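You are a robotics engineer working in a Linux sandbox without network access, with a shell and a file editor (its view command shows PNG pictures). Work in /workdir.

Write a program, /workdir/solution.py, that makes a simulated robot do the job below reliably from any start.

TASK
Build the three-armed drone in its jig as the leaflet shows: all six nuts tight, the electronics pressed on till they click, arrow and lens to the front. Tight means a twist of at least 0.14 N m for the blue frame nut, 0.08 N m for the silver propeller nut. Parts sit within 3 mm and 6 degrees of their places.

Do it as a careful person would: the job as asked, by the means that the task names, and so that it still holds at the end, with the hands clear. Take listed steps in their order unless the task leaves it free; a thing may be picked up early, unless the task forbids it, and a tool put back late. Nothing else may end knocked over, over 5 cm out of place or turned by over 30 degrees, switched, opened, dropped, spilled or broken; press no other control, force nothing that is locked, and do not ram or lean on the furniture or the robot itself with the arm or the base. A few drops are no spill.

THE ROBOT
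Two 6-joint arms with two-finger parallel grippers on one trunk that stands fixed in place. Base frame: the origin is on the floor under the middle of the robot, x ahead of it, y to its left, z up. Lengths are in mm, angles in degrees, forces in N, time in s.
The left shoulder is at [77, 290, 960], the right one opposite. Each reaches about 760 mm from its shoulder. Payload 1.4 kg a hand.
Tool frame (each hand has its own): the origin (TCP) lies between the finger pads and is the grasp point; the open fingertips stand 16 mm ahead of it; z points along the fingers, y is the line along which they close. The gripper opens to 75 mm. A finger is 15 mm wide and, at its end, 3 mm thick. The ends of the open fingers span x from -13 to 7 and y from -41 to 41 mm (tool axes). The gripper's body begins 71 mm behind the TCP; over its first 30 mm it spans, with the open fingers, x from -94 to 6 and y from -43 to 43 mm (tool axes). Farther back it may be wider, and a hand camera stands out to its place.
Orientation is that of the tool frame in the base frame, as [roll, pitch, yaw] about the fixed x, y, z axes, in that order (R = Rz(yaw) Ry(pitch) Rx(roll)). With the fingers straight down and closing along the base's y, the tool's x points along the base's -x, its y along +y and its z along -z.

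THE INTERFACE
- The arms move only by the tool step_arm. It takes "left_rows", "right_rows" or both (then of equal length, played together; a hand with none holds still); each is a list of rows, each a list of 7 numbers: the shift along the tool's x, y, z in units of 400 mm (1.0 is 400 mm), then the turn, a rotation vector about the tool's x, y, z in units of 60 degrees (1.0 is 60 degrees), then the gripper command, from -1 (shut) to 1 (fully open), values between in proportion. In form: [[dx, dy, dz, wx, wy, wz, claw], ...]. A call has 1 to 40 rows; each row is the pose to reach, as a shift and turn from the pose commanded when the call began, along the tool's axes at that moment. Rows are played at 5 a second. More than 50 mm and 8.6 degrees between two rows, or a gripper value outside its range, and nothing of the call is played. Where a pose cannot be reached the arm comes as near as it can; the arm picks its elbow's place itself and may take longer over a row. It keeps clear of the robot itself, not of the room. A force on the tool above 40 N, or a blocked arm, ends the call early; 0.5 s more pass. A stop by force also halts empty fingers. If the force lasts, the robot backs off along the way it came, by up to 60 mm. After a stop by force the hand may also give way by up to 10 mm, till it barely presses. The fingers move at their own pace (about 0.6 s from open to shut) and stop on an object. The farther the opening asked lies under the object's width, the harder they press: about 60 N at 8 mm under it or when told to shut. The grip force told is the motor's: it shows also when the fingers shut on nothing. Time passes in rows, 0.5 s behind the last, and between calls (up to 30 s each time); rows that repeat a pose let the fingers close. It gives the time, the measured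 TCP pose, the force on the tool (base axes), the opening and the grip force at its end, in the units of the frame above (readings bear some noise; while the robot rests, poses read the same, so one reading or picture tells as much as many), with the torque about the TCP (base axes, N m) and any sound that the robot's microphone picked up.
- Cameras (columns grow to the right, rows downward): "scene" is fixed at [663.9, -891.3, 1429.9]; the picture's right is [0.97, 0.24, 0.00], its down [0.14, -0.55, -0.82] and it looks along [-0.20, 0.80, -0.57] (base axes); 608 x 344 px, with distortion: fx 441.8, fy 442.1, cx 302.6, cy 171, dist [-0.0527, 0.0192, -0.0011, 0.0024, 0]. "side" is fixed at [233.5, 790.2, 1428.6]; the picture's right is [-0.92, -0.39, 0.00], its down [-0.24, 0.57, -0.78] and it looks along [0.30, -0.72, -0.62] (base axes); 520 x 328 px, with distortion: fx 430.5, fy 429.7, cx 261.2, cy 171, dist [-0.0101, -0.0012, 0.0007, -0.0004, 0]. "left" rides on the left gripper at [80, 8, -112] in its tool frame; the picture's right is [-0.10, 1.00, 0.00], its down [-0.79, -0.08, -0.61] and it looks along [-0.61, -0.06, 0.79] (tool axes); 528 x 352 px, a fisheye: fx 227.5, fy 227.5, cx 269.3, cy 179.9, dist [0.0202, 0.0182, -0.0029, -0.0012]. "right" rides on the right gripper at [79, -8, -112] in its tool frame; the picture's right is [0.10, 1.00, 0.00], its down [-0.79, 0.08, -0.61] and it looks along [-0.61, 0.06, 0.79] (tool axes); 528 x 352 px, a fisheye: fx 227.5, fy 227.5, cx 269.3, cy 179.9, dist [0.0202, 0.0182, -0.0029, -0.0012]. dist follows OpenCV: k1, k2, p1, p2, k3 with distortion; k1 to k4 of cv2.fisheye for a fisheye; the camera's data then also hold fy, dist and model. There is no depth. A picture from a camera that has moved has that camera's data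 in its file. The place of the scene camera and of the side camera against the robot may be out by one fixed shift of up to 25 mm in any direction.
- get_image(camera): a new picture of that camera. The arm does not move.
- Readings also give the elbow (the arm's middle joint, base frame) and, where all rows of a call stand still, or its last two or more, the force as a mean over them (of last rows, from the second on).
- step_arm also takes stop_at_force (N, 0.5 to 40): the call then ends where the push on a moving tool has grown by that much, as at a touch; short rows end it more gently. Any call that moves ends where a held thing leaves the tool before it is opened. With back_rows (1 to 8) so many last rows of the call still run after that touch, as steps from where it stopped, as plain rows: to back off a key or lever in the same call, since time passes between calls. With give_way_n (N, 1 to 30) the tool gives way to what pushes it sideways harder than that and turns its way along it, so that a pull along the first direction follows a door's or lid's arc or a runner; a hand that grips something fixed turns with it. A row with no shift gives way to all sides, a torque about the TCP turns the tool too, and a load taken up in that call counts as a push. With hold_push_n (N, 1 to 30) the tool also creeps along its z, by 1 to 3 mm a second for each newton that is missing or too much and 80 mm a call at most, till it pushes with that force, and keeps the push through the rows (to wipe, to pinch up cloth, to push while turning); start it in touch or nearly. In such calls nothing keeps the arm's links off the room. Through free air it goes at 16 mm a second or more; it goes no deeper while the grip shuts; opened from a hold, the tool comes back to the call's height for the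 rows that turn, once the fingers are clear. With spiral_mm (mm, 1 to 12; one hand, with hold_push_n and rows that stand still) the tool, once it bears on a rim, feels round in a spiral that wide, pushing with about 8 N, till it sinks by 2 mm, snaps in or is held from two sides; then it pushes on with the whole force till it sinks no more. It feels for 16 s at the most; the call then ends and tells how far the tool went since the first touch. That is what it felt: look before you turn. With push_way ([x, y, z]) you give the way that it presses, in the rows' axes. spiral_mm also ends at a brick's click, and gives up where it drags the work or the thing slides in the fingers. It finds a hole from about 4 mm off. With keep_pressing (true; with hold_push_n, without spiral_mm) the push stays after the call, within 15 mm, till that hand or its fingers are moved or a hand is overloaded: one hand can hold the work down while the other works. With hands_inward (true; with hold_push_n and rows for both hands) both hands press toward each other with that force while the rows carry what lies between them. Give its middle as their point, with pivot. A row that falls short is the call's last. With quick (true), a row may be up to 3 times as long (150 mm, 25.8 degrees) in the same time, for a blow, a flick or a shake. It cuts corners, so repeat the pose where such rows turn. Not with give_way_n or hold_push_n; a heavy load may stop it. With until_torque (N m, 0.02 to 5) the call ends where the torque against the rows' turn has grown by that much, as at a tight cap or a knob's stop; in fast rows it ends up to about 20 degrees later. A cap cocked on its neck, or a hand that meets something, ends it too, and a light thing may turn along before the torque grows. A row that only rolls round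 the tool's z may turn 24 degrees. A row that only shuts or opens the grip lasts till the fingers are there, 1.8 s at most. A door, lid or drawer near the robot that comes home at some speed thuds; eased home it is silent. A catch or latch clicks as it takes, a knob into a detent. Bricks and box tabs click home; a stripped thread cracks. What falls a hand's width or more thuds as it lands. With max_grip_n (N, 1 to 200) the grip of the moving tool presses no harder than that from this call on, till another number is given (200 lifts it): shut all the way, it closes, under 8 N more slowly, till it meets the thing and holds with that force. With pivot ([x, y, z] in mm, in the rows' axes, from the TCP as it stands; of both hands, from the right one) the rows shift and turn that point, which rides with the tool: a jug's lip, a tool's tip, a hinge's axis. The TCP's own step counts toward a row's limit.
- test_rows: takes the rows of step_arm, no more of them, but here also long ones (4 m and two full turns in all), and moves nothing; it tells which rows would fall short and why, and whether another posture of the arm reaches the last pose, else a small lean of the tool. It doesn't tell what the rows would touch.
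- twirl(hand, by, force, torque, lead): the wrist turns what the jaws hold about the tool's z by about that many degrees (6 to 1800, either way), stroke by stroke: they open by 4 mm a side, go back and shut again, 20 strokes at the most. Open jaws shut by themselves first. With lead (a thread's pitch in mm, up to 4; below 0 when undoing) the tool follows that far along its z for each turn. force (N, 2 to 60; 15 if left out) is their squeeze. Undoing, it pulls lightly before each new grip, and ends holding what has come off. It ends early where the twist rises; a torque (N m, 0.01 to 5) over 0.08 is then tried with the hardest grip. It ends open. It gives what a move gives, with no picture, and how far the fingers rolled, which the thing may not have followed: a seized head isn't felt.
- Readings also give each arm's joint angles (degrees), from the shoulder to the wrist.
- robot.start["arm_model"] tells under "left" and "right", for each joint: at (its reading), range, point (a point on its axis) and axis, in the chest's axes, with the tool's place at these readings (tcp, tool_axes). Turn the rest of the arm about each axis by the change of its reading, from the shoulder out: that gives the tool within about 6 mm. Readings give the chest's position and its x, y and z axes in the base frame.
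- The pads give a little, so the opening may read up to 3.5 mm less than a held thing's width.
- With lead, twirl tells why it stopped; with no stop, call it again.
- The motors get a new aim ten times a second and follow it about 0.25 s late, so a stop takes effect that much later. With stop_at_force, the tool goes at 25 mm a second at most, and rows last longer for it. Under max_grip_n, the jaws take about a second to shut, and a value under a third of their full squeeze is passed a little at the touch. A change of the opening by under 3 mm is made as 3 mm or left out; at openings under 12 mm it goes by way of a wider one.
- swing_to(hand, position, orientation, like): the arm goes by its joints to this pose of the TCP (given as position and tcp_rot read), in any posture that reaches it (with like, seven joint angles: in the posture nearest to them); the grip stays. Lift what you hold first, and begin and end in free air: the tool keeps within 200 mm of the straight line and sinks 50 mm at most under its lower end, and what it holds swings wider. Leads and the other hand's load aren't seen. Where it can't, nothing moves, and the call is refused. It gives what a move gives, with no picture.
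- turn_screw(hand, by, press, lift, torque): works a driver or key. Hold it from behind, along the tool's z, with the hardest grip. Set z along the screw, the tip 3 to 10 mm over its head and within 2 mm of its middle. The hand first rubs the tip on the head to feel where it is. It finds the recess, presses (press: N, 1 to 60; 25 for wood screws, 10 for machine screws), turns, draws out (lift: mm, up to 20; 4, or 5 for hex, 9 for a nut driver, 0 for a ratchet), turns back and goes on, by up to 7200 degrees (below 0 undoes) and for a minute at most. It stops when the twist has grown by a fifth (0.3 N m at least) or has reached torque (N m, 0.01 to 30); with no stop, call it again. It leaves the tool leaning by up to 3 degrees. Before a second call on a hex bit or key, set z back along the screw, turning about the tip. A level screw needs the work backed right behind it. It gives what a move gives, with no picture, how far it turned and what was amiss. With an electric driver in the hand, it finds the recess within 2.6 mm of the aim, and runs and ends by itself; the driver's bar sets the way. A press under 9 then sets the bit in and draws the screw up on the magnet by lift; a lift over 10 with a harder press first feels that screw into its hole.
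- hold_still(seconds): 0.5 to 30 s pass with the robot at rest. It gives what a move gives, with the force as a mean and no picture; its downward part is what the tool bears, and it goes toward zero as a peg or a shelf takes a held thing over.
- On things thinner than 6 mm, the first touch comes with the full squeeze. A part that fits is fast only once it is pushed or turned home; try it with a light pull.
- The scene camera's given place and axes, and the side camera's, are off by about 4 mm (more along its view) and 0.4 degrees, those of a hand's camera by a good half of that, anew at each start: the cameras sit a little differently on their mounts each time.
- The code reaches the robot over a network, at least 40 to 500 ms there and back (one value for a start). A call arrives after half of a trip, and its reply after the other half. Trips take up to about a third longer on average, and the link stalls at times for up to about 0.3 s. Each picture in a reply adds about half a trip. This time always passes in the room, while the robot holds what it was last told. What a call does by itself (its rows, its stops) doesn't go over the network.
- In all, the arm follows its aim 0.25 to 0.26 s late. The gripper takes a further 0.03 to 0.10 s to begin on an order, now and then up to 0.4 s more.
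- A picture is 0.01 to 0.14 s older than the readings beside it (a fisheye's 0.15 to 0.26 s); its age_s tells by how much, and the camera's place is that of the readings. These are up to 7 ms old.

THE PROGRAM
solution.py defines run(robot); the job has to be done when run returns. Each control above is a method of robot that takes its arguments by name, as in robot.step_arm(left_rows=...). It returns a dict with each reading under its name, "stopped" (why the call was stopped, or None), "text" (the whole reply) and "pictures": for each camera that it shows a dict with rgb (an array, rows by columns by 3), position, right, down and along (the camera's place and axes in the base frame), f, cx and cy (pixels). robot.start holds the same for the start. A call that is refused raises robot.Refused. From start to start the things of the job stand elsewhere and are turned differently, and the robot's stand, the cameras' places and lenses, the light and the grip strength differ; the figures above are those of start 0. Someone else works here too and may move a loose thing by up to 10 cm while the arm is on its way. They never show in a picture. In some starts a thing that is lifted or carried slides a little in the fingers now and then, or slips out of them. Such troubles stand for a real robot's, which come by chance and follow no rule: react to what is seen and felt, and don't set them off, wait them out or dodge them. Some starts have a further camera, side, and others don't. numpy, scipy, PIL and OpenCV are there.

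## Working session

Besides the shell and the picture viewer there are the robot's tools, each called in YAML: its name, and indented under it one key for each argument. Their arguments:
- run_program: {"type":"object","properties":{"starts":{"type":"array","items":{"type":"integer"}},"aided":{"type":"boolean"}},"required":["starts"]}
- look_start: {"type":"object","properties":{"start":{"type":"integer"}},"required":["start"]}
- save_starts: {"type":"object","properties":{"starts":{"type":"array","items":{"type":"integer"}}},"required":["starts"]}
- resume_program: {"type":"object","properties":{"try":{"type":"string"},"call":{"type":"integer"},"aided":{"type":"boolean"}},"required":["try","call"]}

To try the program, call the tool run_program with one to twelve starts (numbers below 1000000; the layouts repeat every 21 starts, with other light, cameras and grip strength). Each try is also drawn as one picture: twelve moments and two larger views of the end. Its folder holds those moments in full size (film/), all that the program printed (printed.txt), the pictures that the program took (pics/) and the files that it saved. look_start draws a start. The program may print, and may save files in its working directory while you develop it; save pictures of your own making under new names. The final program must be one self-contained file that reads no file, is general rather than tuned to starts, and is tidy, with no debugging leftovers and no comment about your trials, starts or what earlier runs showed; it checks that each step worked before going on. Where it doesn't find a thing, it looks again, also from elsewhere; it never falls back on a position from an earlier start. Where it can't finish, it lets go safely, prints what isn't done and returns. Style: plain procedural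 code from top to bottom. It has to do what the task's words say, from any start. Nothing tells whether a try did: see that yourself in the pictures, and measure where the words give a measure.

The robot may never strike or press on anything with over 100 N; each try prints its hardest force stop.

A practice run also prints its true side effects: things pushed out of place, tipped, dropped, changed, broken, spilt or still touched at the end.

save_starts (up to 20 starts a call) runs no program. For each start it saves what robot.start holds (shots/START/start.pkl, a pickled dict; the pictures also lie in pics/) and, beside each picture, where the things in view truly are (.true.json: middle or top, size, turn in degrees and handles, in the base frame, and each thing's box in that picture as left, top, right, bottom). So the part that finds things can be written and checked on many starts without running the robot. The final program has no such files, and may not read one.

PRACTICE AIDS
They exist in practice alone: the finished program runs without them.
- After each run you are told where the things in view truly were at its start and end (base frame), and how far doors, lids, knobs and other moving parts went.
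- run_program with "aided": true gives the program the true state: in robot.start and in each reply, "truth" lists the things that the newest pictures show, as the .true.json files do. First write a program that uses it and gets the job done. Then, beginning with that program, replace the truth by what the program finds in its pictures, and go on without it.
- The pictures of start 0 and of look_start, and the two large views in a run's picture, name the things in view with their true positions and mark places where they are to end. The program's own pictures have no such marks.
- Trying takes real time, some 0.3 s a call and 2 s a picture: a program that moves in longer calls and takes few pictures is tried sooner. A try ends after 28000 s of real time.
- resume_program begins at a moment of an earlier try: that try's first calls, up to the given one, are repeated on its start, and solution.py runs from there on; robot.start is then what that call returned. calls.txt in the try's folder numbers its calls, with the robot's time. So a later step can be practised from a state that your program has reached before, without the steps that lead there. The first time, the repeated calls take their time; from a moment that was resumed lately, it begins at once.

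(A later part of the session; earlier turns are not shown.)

```bash
cd /workdir; cat src/h_planning.py
```

```text
# ---------------------------------------------------------------- room for the hand, ways and grasps

# Where a part may be pinched: point, width, headings of the hand in the part's axes, and a handicap.
# Rough pinches let the part turn in the fingers, and serve only to bring it nearer.
ANY, SQUARE, ALONG, ACROSS, ROUGH = range(0, 360, 15), (0, 90, 180, 270), (0, 180), (90, 270), 10
PINCHES = {
    "arm": [((18, 0, 6), 14, ALONG, 0), ((42, 0, 7), 14, ALONG, 1), ((-10, 0, 6), 14, ALONG, 4), ((60, 0, 6), 14, ALONG, 3),
            ((82, 0, 19), 23.5, ANY, ROUGH)],
    "plate": [((-42, 0, 4), 60, ALONG, 0), ((-30, 0, 4), 60, ALONG, 0), ((38, 0, 3), 60, ALONG, 3), ((-70, 0, 3), 60, ALONG, 5),
              ((62, 0, 3), 60, ALONG, 5), ((38, -19, 22), 4, ANY, ROUGH)],
    "frame nut": [((0, 0, 7), 17, ANY, 0)],
    "battery": [((0, 0, 12), 28, ACROSS, 0), ((0, 0, 12), 54, ALONG, 1), ((0, 14, 12), 28, ACROSS, 3), ((0, -14, 12), 28, ACROSS, 3),
                ((0, 0, 12), 44, (60, 75, 105, 120, 240, 255, 285, 300), ROUGH), ((0, 0, 12), 60, (15, 30, 150, 165, 195, 210, 330, 345), ROUGH)],
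    "controller": [((0, 0, 10), 34, SQUARE, 0), ((0, 0, 10), 46, ANY, ROUGH)],
    "camera": [((0, 0, 13), 19, ALONG, 0), ((0, 0, 13), 26, ANY, ROUGH), ((-4.5, 0, 13), 27, ANY, ROUGH + 2)],
    "receiver": [((0, 0, 10), 18, ALONG, 0), ((0, 0, 10), 14, ACROSS, 0), ((0, 0, 10), 23, ANY, ROUGH)],
    "antenna": [((0, 0, 43), 14.6, ANY, 0), ((0, 0, 24), 3.6, ANY, 2)],
    "GPS": [((0, 0, 13), 25.4, ANY, 0)],
    "propeller": [((0, 0, 5.5), 15, ALONG, 0), ((0, 0, 5.5), 38, [a + b for a in ALONG for b in (-45, -30, -15, 15, 30, 45)], ROUGH),
                  *[((x, 0, 3.5), 22, [a + b for a in ALONG for b in (-15, 0, 15)], ROUGH + 3) for x in (-30, 30)]],
    "propeller nut": [((0, 0, 7), 16.4, ANY, 0)],
}
# Where a part may be drawn along under the fingertips, and a handicap.
RAKES = {kind: [((*SHAPES[kind]["middle"][0, :2], SHAPES[kind]["solids"][0]["v"][:, 2].max()), 0)] for kind in KIT}
RAKES.update({"propeller": [((x, 0, 3.5 if x else 8), abs(x) / 20) for x in (0, -20, 20, -30, 30, -40, 40)],
              "GPS": [((0, 0, 19.5), 0)], "propeller nut": [((0, 0, 19), 0)], "antenna": [((0, 0, 51), 0)]})
# Balls that hold a hand (middle in the tool's axes, radius), and five along its arm.
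BALLS = np.array([[0, 0, 0, 40], [-25, 0, -40, 55], [-44, 0, -85, 72], [-44, 0, -135, 60], [-44, 0, -175, 55], [25, 0, -120, 35],
                  [75, 0, -115, 35], *[[0, 0, 0, 55]] * 5])


def skin(form, spacing=3.0):
    """Points on the edges and the upper faces of a shape."""
    if "skin" not in form:
        count = np.ceil(np.linalg.norm(form["b"] - form["a"], axis=1) / spacing).astype(int)
        points = [np.linspace(a, b, n + 1) for a, b, n in zip(form["a"], form["b"], count)]
        low, high = form["a"].min(0), form["a"].max(0)
        floor = np.mgrid[low[0]:high[0]:spacing, low[1]:high[1]:spacing, 0:1].reshape(3, -1).T
        rays = unit(floor - 1e5 * UP)
        far = cast([(form, np.eye(4))], 1e5 * UP, rays)[0]
        points = np.concatenate(points + [1e5 * UP + rays[far < np.inf] * far[far < np.inf, None]])
        form["skin"] = points[np.unique(np.round(points / 1.5), axis=0, return_index=True)[1]]
    return form["skin"]


def obstacles(job, *left_out):
    return np.concatenate([job["clutter"]] + [carry(at, skin(form)) for form, at in bodies(job, *left_out)])


@functools.lru_cache(maxsize=None)
def hand_solids(width, opening):
    """The half of the hand at positive y, with the room that a finger sweeps between a width and an opening."""
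    a, b = width / 2, opening / 2
    waist = rect(-25, 7, a, b + 7.5)
    return [solid(waist, -11, 16, BLACK, rect(-4.5, 7, a, b + 3)), solid(rect(-78, 7, a + 2, b + 36), -71, -11, BLACK, waist),
            solid(rect(-108, 10, -1, max(50, b + 42)), -100, -64, BLACK), solid(rect(-140, -10, -1, 40), -250, -100, BLACK),
            solid(rect(-15, 88, -1, 18), -130, -118, BLACK),
            solid(rect(-11, 11, -1, 26), -22, 2, BLACK, at=pose([80, 0, -112], [0, -37.6, 0]))]


def hand_hull(opening):
    hull = np.concatenate([np.linspace(s["v"][a], s["v"][b], 7) for s in hand_solids(0, opening) for a, b in s["edges"][:, :2]])
    return np.r_[hull, hull * [1, -1, 1]]


def room(tools, points, width, opening):
    """For each tool pose, how far the hand stays from the points, and its lowest height over the mat."""
    solids, out = hand_solids(width, opening), np.full(len(tools), 15.0)
    corners = np.concatenate([s["v"] for s in solids])
    corners = np.r_[corners, corners * [1, -1, 1]]
    lowest = (tools[:, 2, :3] @ corners.T - 4 * (corners[:, 2] < -50)).min(1) + tools[:, 2, 3]
    for k, tool in enumerate(tools):
        x, y, z = local = tool[:3, :3].T @ points.T - (tool[:3, 3] @ tool[:3, :3])[:, None]
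        local[1] = np.abs(y)
        local = local[:, (z < 23) & (y < opening / 2 + 22 - 0.5 * z) & (np.abs(x) < 30 - 1.2 * z)]
        for s in solids:
            out[k] = (s["normals"] @ local - s["offsets"][:, None]).max(0).min(initial=out[k])
    return out, lowest - MAT_TOP


def grasps(kind):
    """All ways to hold a part: the tool's pose in the part's axes, the width, a merit, and a number shared by alike ones."""
    form = SHAPES[kind]
    if "grasps" not in form:
        found, groups, period = [], {}, 360 // SYMMETRY.get(kind, 1)
        for k, (point, width, yaws, handicap) in enumerate(PINCHES[kind]):
            for yaw in yaws:
                for pitch in (*range(-50, 30, 10), *range(28, 60, 3)):
                    for depth in (2.5, 4, 5.5, 7.5):
                        tool = tool_at(point, yaw, pitch) @ pose([-1.2 - 3 * np.sin(np.radians(pitch)), 0, depth - 16])
                        name = (k, yaw % period, pitch, depth)
                        found.append(dict(tool=tool, width=width, merit=depth - 1.5 - handicap - 0.12 * abs(pitch - 5), name=name,
                                          rough=handicap >= ROUGH, group=groups.setdefault(name, len(groups))))
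        form.update(grasps=found, fits={}, **{key: np.array([g[key] for g in found]) for key in ("tool", "merit", "rough", "group")})
    return form["grasps"]


def reach_rating(hand, tools, hover, least):
    """From 0 down, how near to the arm's limits tool poses are; -inf where they are beyond them or lie too flat."""
    reach = np.minimum(ease(hand, tools), ease(hand, raised(tools, hover)))
    usable = (reach > least) & (np.abs(tools[..., 2, 1]) < 0.3) & (tools[..., 2, 2] < -0.5)
    return np.where(usable, 4 * np.log(np.clip(reach, 1, 30) / 30), -np.inf)


def room_rating(kind, grasp, at, points, extra):
    """From 0 down, how much room a grasp of a part at a pose has, with the fingers extra mm wider; -inf with none."""
    form, width, tool = SHAPES[kind], grasp["width"], at @ grasp["tool"]
    if grasp["group"] not in form["fits"]:
        form["fits"][grasp["group"]] = room(grasp["tool"][None], skin(form), width + 3, width + 3)[0][0] > 0.4
    if not form["fits"][grasp["group"]]:
        return -np.inf
    free, low = room(np.array([tool, raised(tool, 12)]), points, width, min(width + extra, 75))
    if free.min() < 0.3 or low[0] < min(carry(at, form["a"])[:, 2].min() - MAT_TOP, 0) - 0.5:
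        return -np.inf
    over = points[points[:, 2] > tool[2, 3]]
    free = min(*free, *room(np.array([raised(tool, height) for height in (24, 36, 48)]), over, width, min(width + extra, 75))[0] - 1.5, 6)
    return 6 * np.log((free + 0.6) / 6.6) if free >= 0.3 else -np.inf


def best_carry(hand, kind, start, goal, points, exact=True, floor=-60.0):
    """The best alike grasps to take a part at one pose and to put it at another: (rating, taking, putting) or None."""
    every, form, best = grasps(kind), SHAPES[kind], None
    reach = [reach_rating(hand, start @ form["tool"], 0, 3), reach_rating(hand, goal @ form["tool"], 25, 8 if exact else 3)]
    hopes = np.full((3, form["group"].max() + 1), -np.inf)
    for row, values in zip(hopes, (*reach, np.where(form["rough"] & exact, -np.inf, form["merit"]))):
        np.maximum.at(row, form["group"], values)
    for group in np.argsort(-hopes.sum(0)):
        if hopes[:, group].sum() <= floor:
            break
        rating, chosen = hopes[:, group].sum(), []
        for side, (at, extra) in enumerate(((start, 12), (goal, 7))):
            top, members = (floor - rating + hopes[side, group], None), np.flatnonzero(form["group"] == group)
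            for k in members[np.argsort(-reach[side][members], kind="stable")]:
                if reach[side][k] > top[0]:
                    value = reach[side][k] + room_rating(kind, every[k], at, points, extra)
                    top = (value, every[k]) if value > top[0] else top
            if top[1] is None:
                break
            rating += top[0] - hopes[side, group]
            chosen.append(top[1])
        if len(chosen) == 2:
            floor, best = rating, (rating, *chosen)
    return best


def best_way(kind, start, goals, points, exact=True, floor=-60.0):
    """The best carry by either hand to one of some goals: (rating, taking, putting, hand, goal) or None."""
    best = None
    for hand in HANDS:
        for goal in goals:
            found = best_carry(hand, kind, start, goal, points, exact, floor)
            floor, best = (found[0], (*found, hand, goal)) if found else (floor, best)
    return best


def promise(kind, at, points, exact, stages):
    """For poses on the mat (places x headings), how well a hand could carry a part between them and a given pose."""
    every, form, best = grasps(kind), SHAPES[kind], np.full(stages.shape[:2], -np.inf)
    for hand in HANDS:
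        hopes = reach_rating(hand, at @ form["tool"], 25 * exact, 8 if exact else 3) + np.where(form["rough"] & exact, -np.inf, form["merit"])
        tried = set()
        for k in np.argsort(-hopes)[:np.isfinite(hopes).sum()]:
            name = every[k]["name"][:3]
            if len(tried) < 6 and name not in tried:
                rating = hopes[k] + room_rating(kind, every[k], at, points, 7 if exact else 12)
                if rating > -np.inf:
                    tried.add(name)
                    best = np.maximum(best, rating + reach_rating(hand, stages @ every[k]["tool"], 0, 10))
    turns = SYMMETRY.get(kind, 1)
    return np.tile(best.reshape(len(best), turns, -1).max(1), turns)


def best_stage(job, part, goals):
    """The carry to a free place on the mat from where a part best goes on to a goal, and the rating of going on."""
    kind, points = part["kind"], obstacles(job, part)
    body, heights = skin(SHAPES[kind])[::2] * [1, 1, 0], height_map(job, part)
    places = carry(job["jig"], level_grid(MAT_HALF - 15)[::10, ::10].reshape(-1, 3) + [*MAT_MIDDLE, -1])
    turns = np.array([pose(turn=[0, 0, heading(job["jig"]) + yaw]) @ pose(-body.mean(0)) for yaw in range(0, 360, 15)])
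    stages = np.array([pose(place) for place in places])[:, None] @ turns
    free = np.zeros(stages.shape[:2])
    for k, turn in enumerate(turns):
        spots = places[:, None] + carry(turn, body)
        on_mat = (np.abs(carry(inverse(job["jig"]), spots)[..., :2] - MAT_MIDDLE) < MAT_HALF + 8).all((1, 2))
        free[:, k] = np.where(on_mat & (heights[map_cells(spots)].max(1) <= MAT_TOP), 0, -np.inf)
    handy = -45 - np.linalg.norm(stages[..., :2, 3] - [380, 0], axis=-1) / 20
    onward = np.max([handy] + [promise(kind, goal, points, True, stages) for goal in goals[::2]], 0)
    hopes = free + promise(kind, part["at"], points, False, stages) + onward - np.linalg.norm(stages[..., :2, 3] - goals[0][:2, 3], axis=-1) / 150
    best = (-np.inf, None, None)
    for _ in range(10):
        cell = np.unravel_index(hopes.argmax(), hopes.shape)
        first = best_way(kind, part["at"], [stages[cell]], points, False) if hopes[cell] > -np.inf else None
        if first:
            second = (best_way(kind, stages[cell], goals[::2], points) or [handy[cell]])[0]
            best = (first[0] / 2 + second, first, second) if first[0] / 2 + second > best[0] else best
        hopes[np.linalg.norm(places - places[cell[0]], axis=1) < 45] -= 3
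    return best[1:]


def height_map(job, *left_out):
    """The greatest height within about 14 mm of each place of a 4 mm grid."""
    heights, points = np.full((300, 400), MAT_TOP, np.float32), obstacles(job, *left_out)
    np.maximum.at(heights, map_cells(points), points[:, 2])
    return cv2.dilate(heights, cv2.getStructuringElement(cv2.MORPH_ELLIPSE, (9, 9)))


def map_cells(points):
    return tuple(np.clip((points[..., k] + shift) / 4, 0, last).astype(int) for k, shift, last in ((0, 100, 299), (1, 800, 399)))


def toward_shoulder(hand, at):
    return unit((SHOULDER[hand] - at[:3, 3]) * [1, 1, 0])


def above(hand, at, height):
    """A pose raised, and drawn in or tilted where it would else come nearer to the arm's limits."""
    inward, across = toward_shoulder(hand, at), np.cross(UP, toward_shoulder(hand, at))
    changes = np.mgrid[0:150:2, -30:31:2].reshape(2, -1).T
    ways = np.tile(np.eye(4), (len(changes), 1, 1))
    ways[:, :3, :3] = Rotation.from_rotvec(changes[:, 1:] * across, degrees=True).as_matrix() @ at[:3, :3]
    ways[:, :3, 3] = at[:3, 3] + height * UP + changes[:, :1] * inward
    lack = np.maximum(min(ease(hand, at), 8) - 0.1 - ease(hand, ways), 0)
    return ways[np.argmin(100 * lack + np.abs(changes) @ [1, 3])]


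def route(job, hand, goal, opening=0):
    """A way up, over everything that is known, past the other arm and down to a pose: the rise and the rest, or None."""
    start, part, heights = wish(job, hand), job[hand]["held"], height_map(job)
    hull, beside = hand_hull(round(max(job[hand]["width"], opening))), true_pose(job, other(hand))[None]
    hull = np.r_[hull, carry(part["grip"], skin(SHAPES[part["kind"]])[::3])] if part else hull
    least = min(15, apart(hand, np.array([start, goal]), beside).min() - 3)
    for inward in (0, 80, 160):
        for level in np.arange(min(start[2, 3], goal[2, 3]), 1000, 10):
            ends = [above(hand, at, max(level - at[2, 3], 0)) for at in (start, goal)]
            drawn = [pose(inward * toward_shoulder(hand, at)) @ at for at in ends if inward]
            stops = [ends[0], *[at for at in drawn if ease(hand, at) > 5], ends[1]]
            way = [at for a, b in zip(stops, stops[1:]) for at in arc(hand, a, b)]
            points = np.array([carry(at, hull) for at in [ends[0]] + way])
            if (points[..., 2] - heights[map_cells(points)]).min() > 10:
                break
        rise = line(start, ends[0], 12) + [ends[0]] if np.linalg.norm(gap(start, ends[0])[:3]) > 3 else []
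        way += [ends[1]] + line(ends[1], goal, 12) if np.linalg.norm(gap(goal, ends[1])[:3]) > 3 else []
        if apart(hand, np.array(rise + way), beside).min() > least:
            return rise, way + [goal]
    return None


def arc(hand, start, goal):
    """Poses from one (left out) to another, with each joint turning evenly."""
    a, b, way = joints_for(hand, start)[0], joints_for(hand, goal)[0], gap(start, goal)
    count = int(max(np.linalg.norm(way[:3]) / 28, np.linalg.norm(way[3:]) / 6, np.abs(b - a).max() / 6)) + 2
    return [tool_for(hand, q) for q in np.linspace(a, b, count)[1:]]


def travel(job, hand, goal, opening=None):
    """Takes a hand through free air to a pose, and sets its opening on the way."""
    way = route(job, hand, goal, opening or 0)
    if way is None:
        raise Setback("the other arm is in the way")
    move(job, hand, way[0] + ([] if opening is None else [opening]) + way[1])
    if np.linalg.norm(gap(job[hand]["read"], job[hand]["aim"])[:3]) > 30:
        raise Setback(f"the {hand} arm is held up")


def home_of(hand):
    side = np.sign(SHOULDER[hand][1])
    return tool_at([290, 420 * side, 960], 25 * side, 15)


def park(job, hand):
    """Takes a hand out of the way, after the other one if that bars the way."""
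    if np.linalg.norm(gap(home_of(hand), wish(job, hand))[:3]) > 30:
        if route(job, hand, home_of(hand)) is None:
            travel(job, other(hand), home_of(other(hand)))
        travel(job, hand, home_of(hand))


def other(hand):
    return HANDS[hand == "left"]


def limb(hand, tools):
    """Middles of the balls that hold a hand and its arm, for tool poses."""
    swing, lift, elbow = np.radians(joints_for(hand, tools)[0].T[:3, :, None])
    out = np.cos(swing) * [1, 0, 0] + np.sin(swing) * [0, 1, 0]
    upper, fore = (np.sin(a) * out + np.cos(a) * UP for a in (lift, lift + elbow - np.radians(BEND)))
    arm = [SHOULDER[hand] + 20 * out + a * UPPER * upper + b * FORE * fore for a, b in ((0.6, 0), (1, 0), (1, 0.33), (1, 0.67), (1, 1))]
    return np.concatenate([tools[:, None, :3, 3] + BALLS[:-5, :3] @ tools[:, :3, :3].swapaxes(1, 2), np.stack(arm, 1)], 1)


def apart(hand, tools, beside):
    """How far an arm stays, at each of some tool poses, from the other one at all of its poses beside."""
    far = np.linalg.norm(limb(hand, tools)[:, None, :, None] - limb(other(hand), beside)[None, :, None], axis=-1)
    return (far - BALLS[:, 3] - BALLS[:, 3:]).min((1, 2, 3))


def best_watch(job, hand, part, tool):
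    """The pose from which the other hand's camera best tells how far a part lies from the camera of a hand at a pose."""
    form, at, watcher = SHAPES[part["kind"]], tool @ part["grip"], other(hand)
    point, mount, fingers = at[:3, 3] + 5 * UP, job[watcher]["mount"], finger_shape(75)
    view, turns, sights = dict(job[watcher]["lens"], at=mount), [], []
    for slant, turn, pitch in itertools.product((38, 50, 62), range(-80, 81, 20), range(0, 50, 10)):
        lined, ray = tool_at([0, 0, 0], turn, pitch), tool_at([0, 0, 0], 0, slant)[:3, 2]
        rays = (ray + np.r_[0.2 * np.eye(3), -0.2 * np.eye(3)]) @ lined[:3, :3]
        if in_picture(view, project(view, mount[:3, 3] + 100 * rays), 8).all() and (cast([(fingers, np.eye(4))], mount[:3, 3], rays)[1] < 0).all():
            turns.append(lined @ pose(-mount[:3, 3])), sights.append(ray)
    tools = np.array([pose(point, [0, 0, yaw]) @ pose(-far * ray) @ lined for far in (190, 230, 280, 340)
                      for yaw in range(0, 360, 12) for lined, ray in zip(turns, sights)])
    tools = tools[(ease(watcher, tools) > 12) & (tools[:, 2, 3] > MAT_TOP + 30)]
    beside = np.array([tool, above(hand, tool, 60)])
    swept = np.concatenate([carry(over @ part["grip"], skin(form)[::25]) for over in beside])
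    free = np.minimum(apart(watcher, tools, beside), np.min(
        np.linalg.norm(limb(watcher, tools)[:, :3, None] - swept, axis=-1) - BALLS[:3, 3:], (1, 2)))
    tools, rated = tools[np.argsort(-free)[:np.sum(free > 20)]], []
    heights, hull, tried = height_map(job), hand_hull(75), set()
    others, ray = bodies(job, near=point), unit(point - (tool @ job[hand]["mount"])[:3, 3])
    for watch, spare in zip(tools, -np.sort(-free)):
        eye, points = tuple(carry(watch, mount[:3, 3]).round()), carry(watch, hull)
        if eye not in tried and (points[:, 2] - heights[map_cells(points)]).min() > 15:
            tried.add(eye)
            view.update(at=watch @ mount, near=[(finger_shape(part["width"]), tool @ pose([x, 0, 2])) for x in (-2, 2)])
            edges = outline(view, form, at, others, most=120)
            points = carry(at, edges["local"])
            rates = edge_rates(view, points, edges["normal"]) @ ray * np.exp(-0.5 * (np.linalg.norm(points - point, axis=1) / 60) ** 2)
            worth = np.sum(edges["trust"] * np.tanh(np.linalg.norm(edges["step"], axis=1) / 40) * np.abs(rates) ** 1.3)
            rated.append((worth * min(1, 0.6 + spare / 120), watch))
    rated.sort(key=lambda entry: -entry[0])
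    return next((watch for worth, watch in rated[:20] if route(job, watcher, watch, 75)), None)
```

```bash
cd /workdir; cat src/i_handling.py
```

```text
# ---------------------------------------------------------------- taking and putting parts

LEAD_IN = np.array([0.7, 0.5, -1.0, 0.5, 0.5, 0.7])
# How a part may have turned in the fingers (tool axes), how freely it is fitted from there, and how much better it must fit.
SLIDES = [((0, 0, 0), (0.5, 1.5, 0.5), 0.06), *[((0, y, 0), (5, 10, 3), 0.15) for y in (0, -10, 10, -20, 20)],
          *[((x, 0, z), (10, 10, 20), 0.25) for z in (0, -12, 12, -24, 24, -36, 36) for x in (0, -12, 12)]]
# Places to try round a peg, along and across the hand's heading; the cameras tell the first less well.
SEARCH = [(0, 0), (1.3, 0), (-1.3, 0), (0, 0), (2.2, 0.8), (-2.2, -0.8), (0, 1.2), (0, -1.2)]


def refit_held(job, views, part):
    """Corrects a held part's pose in the fingers, also where it has slid. Only a second view tells its distance well."""
    form, tool, axes = SHAPES[part["kind"]], views[0]["tool"], views[0]["at"][:3, :3]
    others, prior, pinch = bodies(job, near=tool[:3, 3]), tool @ part["grip"], carry(tool, [1, 0, 11])
    at, share = fit(views[:1], form, prior, [0.5, 0.5, 0.1, 1, 0.3, 0.3], others, (3, 2, 1.5), pinch, prior, axes)
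    for turn, turns, gain in SLIDES:
        if share < 0.9 * part["share"]:
            start = slide(views[0], form, about(pinch, turn=tool[:3, :3] @ turn) @ prior, 11, others)
            slid, more = fit(views[:1], form, start, [1.2, 0.7, 1.2, *turns], others, (5, 4, 3, 2, 1.5), pinch, prior, tool[:3, :3])
            if more > share + gain:
                at, share = slid, more
                say("    slid", gap(inverse(tool) @ at, inverse(tool) @ prior), share)  #DBG
    part["share"] = min(max(share, 0.55), 0.95 * part["share"] + 0.05 * share)
    if len(views) > 1:
        ray, best, views[1]["near"] = unit(pinch - views[0]["at"][:3, 3]), (0, at), views[1]["near"][:1] + views[0]["near"]
        for shift in (0, -2, 2, -4, 4):
            trial, _ = fit(views, form, pose(shift * ray) @ at, [0.4, 0.4, 2, 0.7, 0.5, 0.5], others, (3, 2, 1.5), pinch, at, axes)
            good, count = (m[0, 0] for m in adjust([(views[1], [])], [(form, trial, [freedom(pinch, np.zeros(6))])], others, (1.5,)))
            score = good * count / (count + 15) - 0.01 * abs(shift)
            best = (score, trial) if score > best[0] else best
        say("    depth", best[0], count, (best[1] - at)[:3, 3] @ ray)  #DBG
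        at = best[1] if best[0] > 0.15 else at
    part["grip"] = inverse(tool) @ at
    say("    held", gap(part["grip"], inverse(tool) @ prior), share)  #DBG


def tip_height(tool):
    return carry(tool, [[7, 0, 15], [-5, 0, 15]])[:, 2].min()


def descend(job, hand, at, height=16.0, lead=0.0, **options):
    """Comes down slowly onto a pose; with a lead, each joint turns the same way at the end, whatever its friction."""
    way = line(above(hand, at, height), at, 2.5)
    for k, share in enumerate(lead * np.clip(1 - np.arange(len(way)) / 5, 0, 1)):
        way[k] = tool_for(hand, joints_for(hand, way[k])[0] + share * LEAD_IN)
    return move(job, hand, line(wish(job, hand), way[0], 12) + way + [at], **options)


def ground_under(job, at):
    on_mat = (np.abs(carry(inverse(job["jig"]), at[:3, 3])[:2] - MAT_MIDDLE) < MAT_HALF).all()
    return MAT_TOP if on_mat else MAT_TOP - 2


def reach_round(job, hand, part, grasp):
    """Brings the open fingers round a part, touching the mat once for its height. Gives the last view."""
    trim, drop, ground = np.array([0, 0, -2.5]), None, ground_under(job, part["at"])
    flat = carry(part["at"], SHAPES[part["kind"]]["a"])[:, 2].min() < MAT_TOP + 2.5 and lean(part["at"]) < 2.5
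    if flat:
        ground = carry(part["at"], SHAPES[part["kind"]]["a"])[:, 2].min()
    hover, slant = 14, 1 - (part["at"] @ grasp["tool"])[2, 2] ** 2
    for attempt in range(7):
        goal = part["at"] @ grasp["tool"]
        clear = tip_height(goal) - ground
        touch = not hover and flat and clear < (12 if drop is None else 2)
        descend(job, hand, pose(np.r_[trim[:2], -clear - 10] if touch else trim) @ above(hand, goal, hover), 26 if touch else 16)
        view = snap(job, hand)
        drop = ground - tip_height(view["tool"]) if touch else drop
        if abs(drop or 0) > 7:
            raise Setback(f"the fingers stop on something beside the {part['kind']}")
        place_view(job, view, raised(view["tool"], drop or 0))
        part["share"] = refit(job, part, [view], [2, 2, 0.1 + slant, 0.5, 0.5, 2] if flat else [3, 3, 2, 1, 1, 2], 6)
        miss = gap(above(hand, part["at"] @ grasp["tool"], hover), view["tool"])[:3]
        say("  miss", miss, part["share"], drop, clear)  #DBG
        if part["share"] < 0.3:
            raise Setback(f"the {part['kind']} is not where it was")
        off = np.abs([miss @ np.cross(view["tool"][:3, 1], UP), miss @ view["tool"][:3, 1], miss[2] * (clear >= 2)])
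        if not hover and (off < np.array([1.5 + 2.5 * slant, 1.8, 1.0]) + 0.25 * attempt).all():
            return view
        trim = trim + (np.r_[0.6 * miss[:2], -drop] if touch else 0.6 * miss)
        hover *= off[1] > 4
    raise Setback(f"the fingers do not get round the {part['kind']}")


def take(job, hand, part, grasp, alike):
    """Picks a part up with a grasp, and from then on counts it as held with an alike one."""
    arm, before = job[hand], part["at"]
    park(job, other(hand))
    travel(job, hand, above(hand, part["at"] @ grasp["tool"], 45), min(grasp["width"] + 14, 75))
    share = refit(job, part, [observe(job, hand)], [6, 6, 1.5, 1, 1, 5], 14)
    say("take", part["kind"], hand, grasp["name"], share, gap(part["at"], before), part["at"][:3, 3])  #DBG
    truth(job, part["at"][:3, 3])  #DBG
    if share < 0.45 or np.linalg.norm(gap(part["at"], before)[:2]) > 12:
        raise Setback(f"the {part['kind']} is not where it was")
    seen = inverse(reach_round(job, hand, part, grasp)["tool"]) @ part["at"] @ grasp["tool"]
    move(job, hand, [0, 0], max_grip_n=200)
    say("  width", arm["width"], gap(seen, np.eye(4)))  #DBG
    if not (0.3 if grasp["rough"] else 0.9) * grasp["width"] - 3 < arm["width"] < grasp["width"] + 3:
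        raise Setback(f"the fingers did not close on the {part['kind']}")
    grip = pose(seen[:3, 3] * [1, 0, 1], turn_of(seen) * [0, 1, 0]) @ inverse(alike["tool"])
    part.update(state="held", grip=grip, width=arm["width"])
    arm["held"] = part
    slide_to(job, hand, above(hand, true_pose(job, hand), 20), 5)
    if not grasp["rough"]:
        refit_held(job, [snap(job, hand)], part)


def let_go(job, hand):
    arm, part = job[hand], job[hand]["held"]
    part.update(state="loose", at=true_pose(job, hand) @ part["grip"])
    arm["held"] = None
    back_off(job, hand)


def back_off(job, hand):
    """Stops bearing on anything, opens the fingers a little and raises them."""
    at, opening = true_pose(job, hand), min(job[hand]["width"] + 9 * (job[hand]["opening"] == 0 and job[hand]["width"] > 1.5), 75)
    move(job, hand, [at, at, opening, opening], max_grip_n=200)
    slide_to(job, hand, above(hand, at, 35), 5)


def put_down(job, hand, stage):
    """Sets the held part down on the mat, and notes that it has to be found anew."""
    part = job[hand]["held"]
    at = stage @ inverse(part["grip"])
    park(job, other(hand))
    travel(job, hand, above(hand, at, 16))
    descend(job, hand, raised(at, -9), 20)
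    say("  put down", gap(true_pose(job, hand), at), job[hand]["force"])  #DBG
    let_go(job, hand)
    forget(job, part, stage[:3, 3])


def rake(job, part):
    """Draws a part that cannot be picked up nearer under the tips of shut fingers, which reach farthest with the camera aside."""
    form, points, heights, best = SHAPES[part["kind"]], obstacles(job, part), height_map(job, part), (-np.inf,)
    body = carry(part["at"], skin(form)[::4])
    for hand, turn, (spot, handicap) in itertools.product(HANDS, (0, -30, 30, -60, 60, -90, 90), RAKES[part["kind"]]):
        spot, pull = carry(part["at"], spot), carry(pose(turn=turn * UP), toward_shoulder(hand, part["at"]))
        free = next((far for far in range(10, 100, 5) if heights[map_cells(body + far * pull)].max() > MAT_TOP + 1), 100) - 10
        for roll, pitch in itertools.product((90, -90), range(21, 58, 3)):
            tool = tool_at(spot, bearing(hand, spot), pitch) @ pose(turn=roll * UP) @ pose([-1, 0, -15])
            tools = np.array([pose(far * pull) @ tool for far in (0, free / 2, free)])
            rating = free / 10 - abs(turn) / 20 - handicap - pitch / 10
            if free > 15 and rating > best[0] and ease(hand, tools).min() > 3 and np.min(room(tools, points, 0, 0)) > 1:
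                best = (rating, hand, tool, free * pull)
    if len(best) == 1:
        raise Setback(f"no way to reach the {part['kind']}")
    _, hand, tool, pull = best
    say("RAKE", part["kind"], hand, carry(inverse(part["at"]), carry(tool, [1, 0, 15])), lean(tool @ pose(turn=[0, 180, 0])), pull)  #DBG
    park(job, other(hand))
    travel(job, hand, above(hand, tool, 30), 0)
    descend(job, hand, above(hand, tool, 8), 14)
    view, before = observe(job, hand), part["at"]
    if refit(job, part, [view], [6, 6, 1.5, 2, 2, 5], 14) > 0.3:
        tool = pose(gap(part["at"] @ inverse(before) @ above(hand, tool, 8), view["tool"])[:3] * [0.8, 0.8, 0]) @ tool
        descend(job, hand, raised(tool, -4), 20)
        at = true_pose(job, hand)
        state(job, hand, "  rake down")  #DBG
        say("  ", gap(at, tool), gap(part["at"], before))  #DBG
        move(job, hand, [pushed(hand, step, carry(step, [1, 0, 15]), -2.5 * UP) for step in [at, at] + line(at, pose(pull) @ at, 4)])
        state(job, hand, "  raked")  #DBG
        snap(job, hand)  #DBG
    back_off(job, hand)
    forget(job, part, part["at"][:3, 3] + pull / 2)


def look_both(job, hand):
    """Pictures of a hand's camera and of the other one, fitted to the jig, the drone and what the hand holds."""
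    views, part = [snap(job, hand), snap(job, other(hand))], job[hand]["held"]
    if sight(job, views) < 0.45 and sight(job, views, True) < 0.45:
        raise Setback("the drone does not look as it should")
    if part:
        refit_held(job, views, part)
    say("    drone", gap(inverse(job["jig"]) @ job["parts"][0]["at"], np.eye(4)))  #DBG
    return views


def misfit(job, hand, seat, slant=np.eye(4)):
    """Shift and turn that would bring the held part onto its seat, as the cameras show both, and the part's place."""
    part = job[hand]["held"]
    at = look_both(job, hand)[0]["tool"] @ part["grip"]
    miss = offset(part["kind"], at, slant @ raised(goal_of(seat), seat["rest"]))
    say("  misfit", job["robot"].n, miss, "F", job[hand]["force"], "lag", gap(job[hand]["read"], job[hand]["aim"])[:3], "at", carry(inverse(job["jig"]), at[:3, 3]))  #DBG
    return miss, at[:3, 3]


def line_up(job, hand, seat, slant=np.eye(4)):
    """Holds the part right over its seat, with the other hand watching. Gives the wish that would seat it."""
    height, part = seat["entry"] + 4.5, job[hand]["held"]
    at = raised(slant @ goal_of(seat) @ inverse(part["grip"]), seat["rest"] + height - 2.5)
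    travel(job, hand, above(hand, at, 22))
    watch = best_watch(job, hand, part, raised(at, -2))
    if watch is not None:
        travel(job, other(hand), watch, 75)
        say("  watch", watch[:3, 3], gap(true_pose(job, other(hand)), watch))  #DBG
    for gain in (1.0, 0.7, 0.5):
        descend(job, hand, at, 20, 1)
        miss, place = misfit(job, hand, seat, slant)
        miss[2] += height
        at = about(place, gain * miss[:3], gain * miss[3:]) @ wish(job, hand)
        if np.linalg.norm(miss[:2]) < 1.5 and np.abs(miss[2:]).max() < 1.5:
            break
    return raised(at, -height)


def onto_peg(job, hand, seat):
    """Lowers the held part onto its peg, hop by hop where it stays on the tip. Gives the last misfit."""
    home, entry, entered = line_up(job, hand, seat), seat["entry"], False
    across = unit(home[:3, 1] * [1, 1, 0])
    for along, aside in SEARCH:
        if not entered:
            descend(job, hand, raised(home, entry - 4.5), 25, 1)
            miss, place = misfit(job, hand, seat)
        if entered or miss[2] > 2.2 - entry:
            if entered:
                slide_to(job, hand, raised(home, 12), 2.5)
            slide_to(job, hand, raised(home, -3.5), 2.5, 1)
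            miss, place = misfit(job, hand, seat)
            entered = miss[2] > 12 - entry
        if is_down(seat, miss):
            break
        shift = miss[:3] * [1, 1, 0] + (along * np.cross(across, UP) + aside * across) * (not entered)
        home = about(place, 0.7 * shift, 0.7 * miss[3:] * UP) @ home
    return miss


def into_pocket(job, hand, seat, choice):
    """Dips a corner of the held part into its pocket, pushes it into the pocket's corner and levels it. Gives the misfit."""
    part, goal, (a, b), ways = job[hand]["held"], raised(goal_of(seat), seat["rest"]), POCKETS[seat["kind"]][2:], []
    points = obstacles(job)
    for x, y in itertools.product((1, -1), repeat=2):
        corner, way, turn = carry(goal, [x * a, y * b, 0]), goal[:3, :3] @ [x, y, 0], goal[:3, :3] @ np.degrees([-y / b, x / a, 0])
        tool = raised(about(corner, -1.7 * way, turn) @ goal @ inverse(part["grip"]), seat["entry"] - 2)
        free = min(*room(tool[None], points, part["width"], part["width"])[0], 5) + reach_rating(hand, tool, 25, 3)
        ways.append((free, corner, way, turn))
    _, corner, way, turn = sorted(ways, key=lambda entry: -entry[0])[choice % 3]
    say("  corner", [round(w[0], 1) for w in ways], way)  #DBG
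    descend(job, hand, raised(line_up(job, hand, seat, about(corner, -1.7 * way, turn)), seat["entry"] - 5), 25, 1)
    at, shares = true_pose(job, hand), [*np.linspace(0, 1, 8), 1]
    move(job, hand, [pushed(hand, at, corner, 2.2 * share * way - 1.2 * UP) for share in shares])
    at = true_pose(job, hand)
    move(job, hand, [pushed(hand, about(corner, turn=-share * turn) @ at, corner, (2 - 1.5 * share) * way - (1 + 3 * share) * UP)
                     for share in shares])
    return misfit(job, hand, seat)[0]


def is_down(seat, miss):
    return miss[2] > -min(3.5, 0.5 * seat["entry"]) and np.linalg.norm(miss[:2]) < 3


def insert(job, hand, seat):
    """Brings the held part down on its seat, and presses it home if it has to click."""
    clicks = job["clicks"]
    for attempt in range(5 if seat["kind"] in POCKETS else 2):
        miss = into_pocket(job, hand, seat, attempt) if seat["kind"] in POCKETS else onto_peg(job, hand, seat)
        if seat["clicks"] and job["clicks"] == clicks and (is_down(seat, miss) or np.linalg.norm(miss[:2]) < 1.2):
            press(job, hand, seat)
            miss = miss if job["clicks"] > clicks else misfit(job, hand, seat)[0]
        if job["clicks"] > clicks or is_down(seat, miss):
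            return
    raise Setback(f"the {seat['kind']} does not go onto its seat")


# ---------------------------------------------------------------- pressing parts home

def pinch_at(point, yaw, pitch):
    return tool_at(point, yaw, pitch) @ pose([-1.2 - 3 * np.sin(np.radians(pitch)), 0, 4 - 16])


def hold_down(job, hand):
    """Takes hold of a motor and bears on it, so that a push on the nose does not tip the drone."""
    points, beside = obstacles(job), true_pose(job, other(hand))[None]
    motors = [carry(part["at"], [82, 0, 18]) for part in job["built"] if part["kind"] == "arm"]
    tools = np.array([pinch_at(motor, bearing(hand, motor) + yaw, pitch)
                      for motor in motors for yaw in range(-105, 106, 15) for pitch in range(-10, 51, 10)])
    free = np.minimum(apart(hand, tools, beside), apart(hand, raised(tools, 40), beside))
    rating = reach_rating(hand, tools, 40, 8) + np.minimum(free, 50) / 5 + 5 * -tools[:, 2, 2]
    for k in np.argsort(-rating)[:np.isfinite(rating).sum()]:
        if room(np.array([raised(tools[k], height) for height in (0, 15, 30)]), points, 27, 40)[0].min() > 1.5 \
                and route(job, hand, above(hand, tools[k], 40), 40):
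            say("  hold", k // 105, free[k], rating[k])  #DBG
            travel(job, hand, above(hand, tools[k], 40), 40)
            descend(job, hand, raised(tools[k], -2), 30)
            move(job, hand, [0, 0], max_grip_n=200)
            at = true_pose(job, hand)
            if 18 < job[hand]["width"] < 28:
                move(job, hand, [pushed(hand, at, motors[k * len(motors) // len(tools)], -force * UP) for force in (*range(2, 13, 2), 12)])
            state(job, hand, "  holding")  #DBG
            return


def press(job, hand, seat):
    """Pushes straight down on a seat, harder and harder, until there is a click."""
    point, nose = goal_of(seat)[:3, 3], seat["place"][0] < -55
    if nose:
        hold_down(job, other(hand))
    at, force, played, clicks = true_pose(job, hand), 2, True, job["clicks"]
    while played and force < 30 and job["clicks"] == clicks:
        played = move(job, hand, [pushed(hand, at, point, -(force + more) * UP) for more in (1, 2, 3, 3)])
        force += 3
        say("  press", force, gap(true_pose(job, hand), at), job[hand]["force"])  #DBG
    move(job, hand, [pushed(hand, at, point, -less * UP) for less in (*range(force * played, 2, -3), 2, 2)])
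    say("  unloaded", gap(true_pose(job, hand), at), job[hand]["force"])  #DBG
    if nose and job[other(hand)]["opening"] == 0:
        back_off(job, other(hand))


def press_on_top(job, seat):
    """Presses a part that rests on its seat with the tips of shut fingers."""
    part, ways = seat["part"], []
    top, points = carry(part["at"], [0, 0, SHAPES[part["kind"]]["a"][:, 2].max()]), obstacles(job, part)
    for hand in HANDS:
        tools = np.array([tool_at(top, bearing(hand, top) + yaw, pitch) @ pose([-1 - 6 * np.tanh(pitch / 8), 0, -15])
                          for yaw in (0, -30, 30, -60, 60) for pitch in range(0, 51, 10)])
        rating = reach_rating(hand, tools, 30, 8) + np.minimum(room(tools, points, 0, 0)[0], 5) + 10 * -tools[:, 2, 2]
        ways.append((rating.max(), hand, tools[rating.argmax()]))
    _, hand, tool = max(ways, key=lambda entry: entry[0])
    say("TOP PRESS", hand)  #DBG
    park(job, other(hand))
    travel(job, hand, above(hand, tool, 30), 0)
    descend(job, hand, raised(tool, 8), 20, 1)
    miss = gap(tool, observe(job, hand)["tool"])[:3] * [1, 1, 0]
    descend(job, hand, pose(miss - 5 * UP) @ tool, 28, 1)
    press(job, hand, seat)
    slide_to(job, hand, above(hand, true_pose(job, hand), 35), 5)


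# ---------------------------------------------------------------- tightening nuts

def best_stroke(job, part, place):
    """The hand and the tool poses, 5 degrees apart, of the longest clockwise stroke round a nut."""
    level = [dict(p, at=goal_of(p["seat"])) if p["kind"] == "plate" else p for p in job["parts"] if p is not part]
    points, best = obstacles(dict(job, parts=level)), (-np.inf, None, None)
    points = points[np.linalg.norm(points - place, axis=1) < 220]
    for hand in HANDS:
        for pitch in range(0, 56, 5):
            tools = np.array([pinch_at(place + 8.5 * UP, bearing(hand, place) + yaw, pitch) for yaw in range(150, -151, -5)])
            usable = np.minimum(ease(hand, tools), ease(hand, raised(tools, 12)) + 4) > 10
            usable[usable] = np.min(room(tools[usable], points, 15, 27), 0) > 1.5
            for first, last in np.flatnonzero(np.diff(np.r_[0, usable, 0])).reshape(-1, 2):
                count = min(last - first, 39)
                first = np.clip(11, first, last - count)
                if count > 5 and count - pitch / 5 > best[0]:
                    best = (count - pitch / 5, hand, tools[first:first + count])
    return best[1:]


def tighten(job, seat, part):
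    """Runs a nut down stroke by stroke, and slowly at the end, until it stands against the twist asked for."""
    place = goal_of(seat)[:3, 3]
    hand, stroke = best_stroke(job, part, place)
    if hand is None:
        raise Setback(f"no room to turn the {part['kind']}")
    say("stroke", hand, len(stroke) * 5, lean(stroke[0] @ pose(turn=[0, 180, 0])))  #DBG
    park(job, other(hand))
    travel(job, hand, above(hand, stroke[0], 30), 27)
    view = observe(job, hand)
    stroke = pose(goal_of(seat)[:3, 3] - place - gap(view["tool"], true_pose(job, hand))[:3] / 2) @ stroke
    marks = np.linspace(0, len(stroke) - 1, len(stroke) // 4 + 2).round().astype(int)
    descend(job, hand, raised(stroke[0], -1), 25)
    say("  at nut", gap(true_pose(job, hand), stroke[0]))  #DBG
    arm, turned, k, twists, played = job[hand], 0, 0, [0], True
    while min(twists[-2:]) < seat["twist"]:
        if k >= len(stroke) - 2:
            move(job, hand, [27, *stroke[marks[-2::-1]]], quick=True)
            k = 0
        if played and max(twists[-2:]) < 0.5 * seat["twist"]:
            played = move(job, hand, [0] * int(k == 0) + list(stroke[marks[marks > k]]), quick=True, max_grip_n=seat["squeeze"],
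                          until_torque=0.6 * seat["twist"])
        else:
            played = move(job, hand, [0] * int(k == 0) + list(stroke[k + 1:k + 3]), max_grip_n=seat["squeeze"])
        reached = max(np.argmin([np.linalg.norm(gap(at, wish(job, hand))[3:]) for at in stroke]), k + 1)
        turned, k = turned + 5 * (reached - k), reached
        twists.append(arm["torque"][2])
        say("  stroke", turned, k, "w", arm["width"], "T", arm["torque"], "F", arm["force"], gap(true_pose(job, hand), stroke[k]))  #DBG
        if arm["width"] < 10 or turned > 14 * 360:
            raise Setback(f"the {part['kind']} does not get tight")
    back_off(job, hand)
    return hand
```

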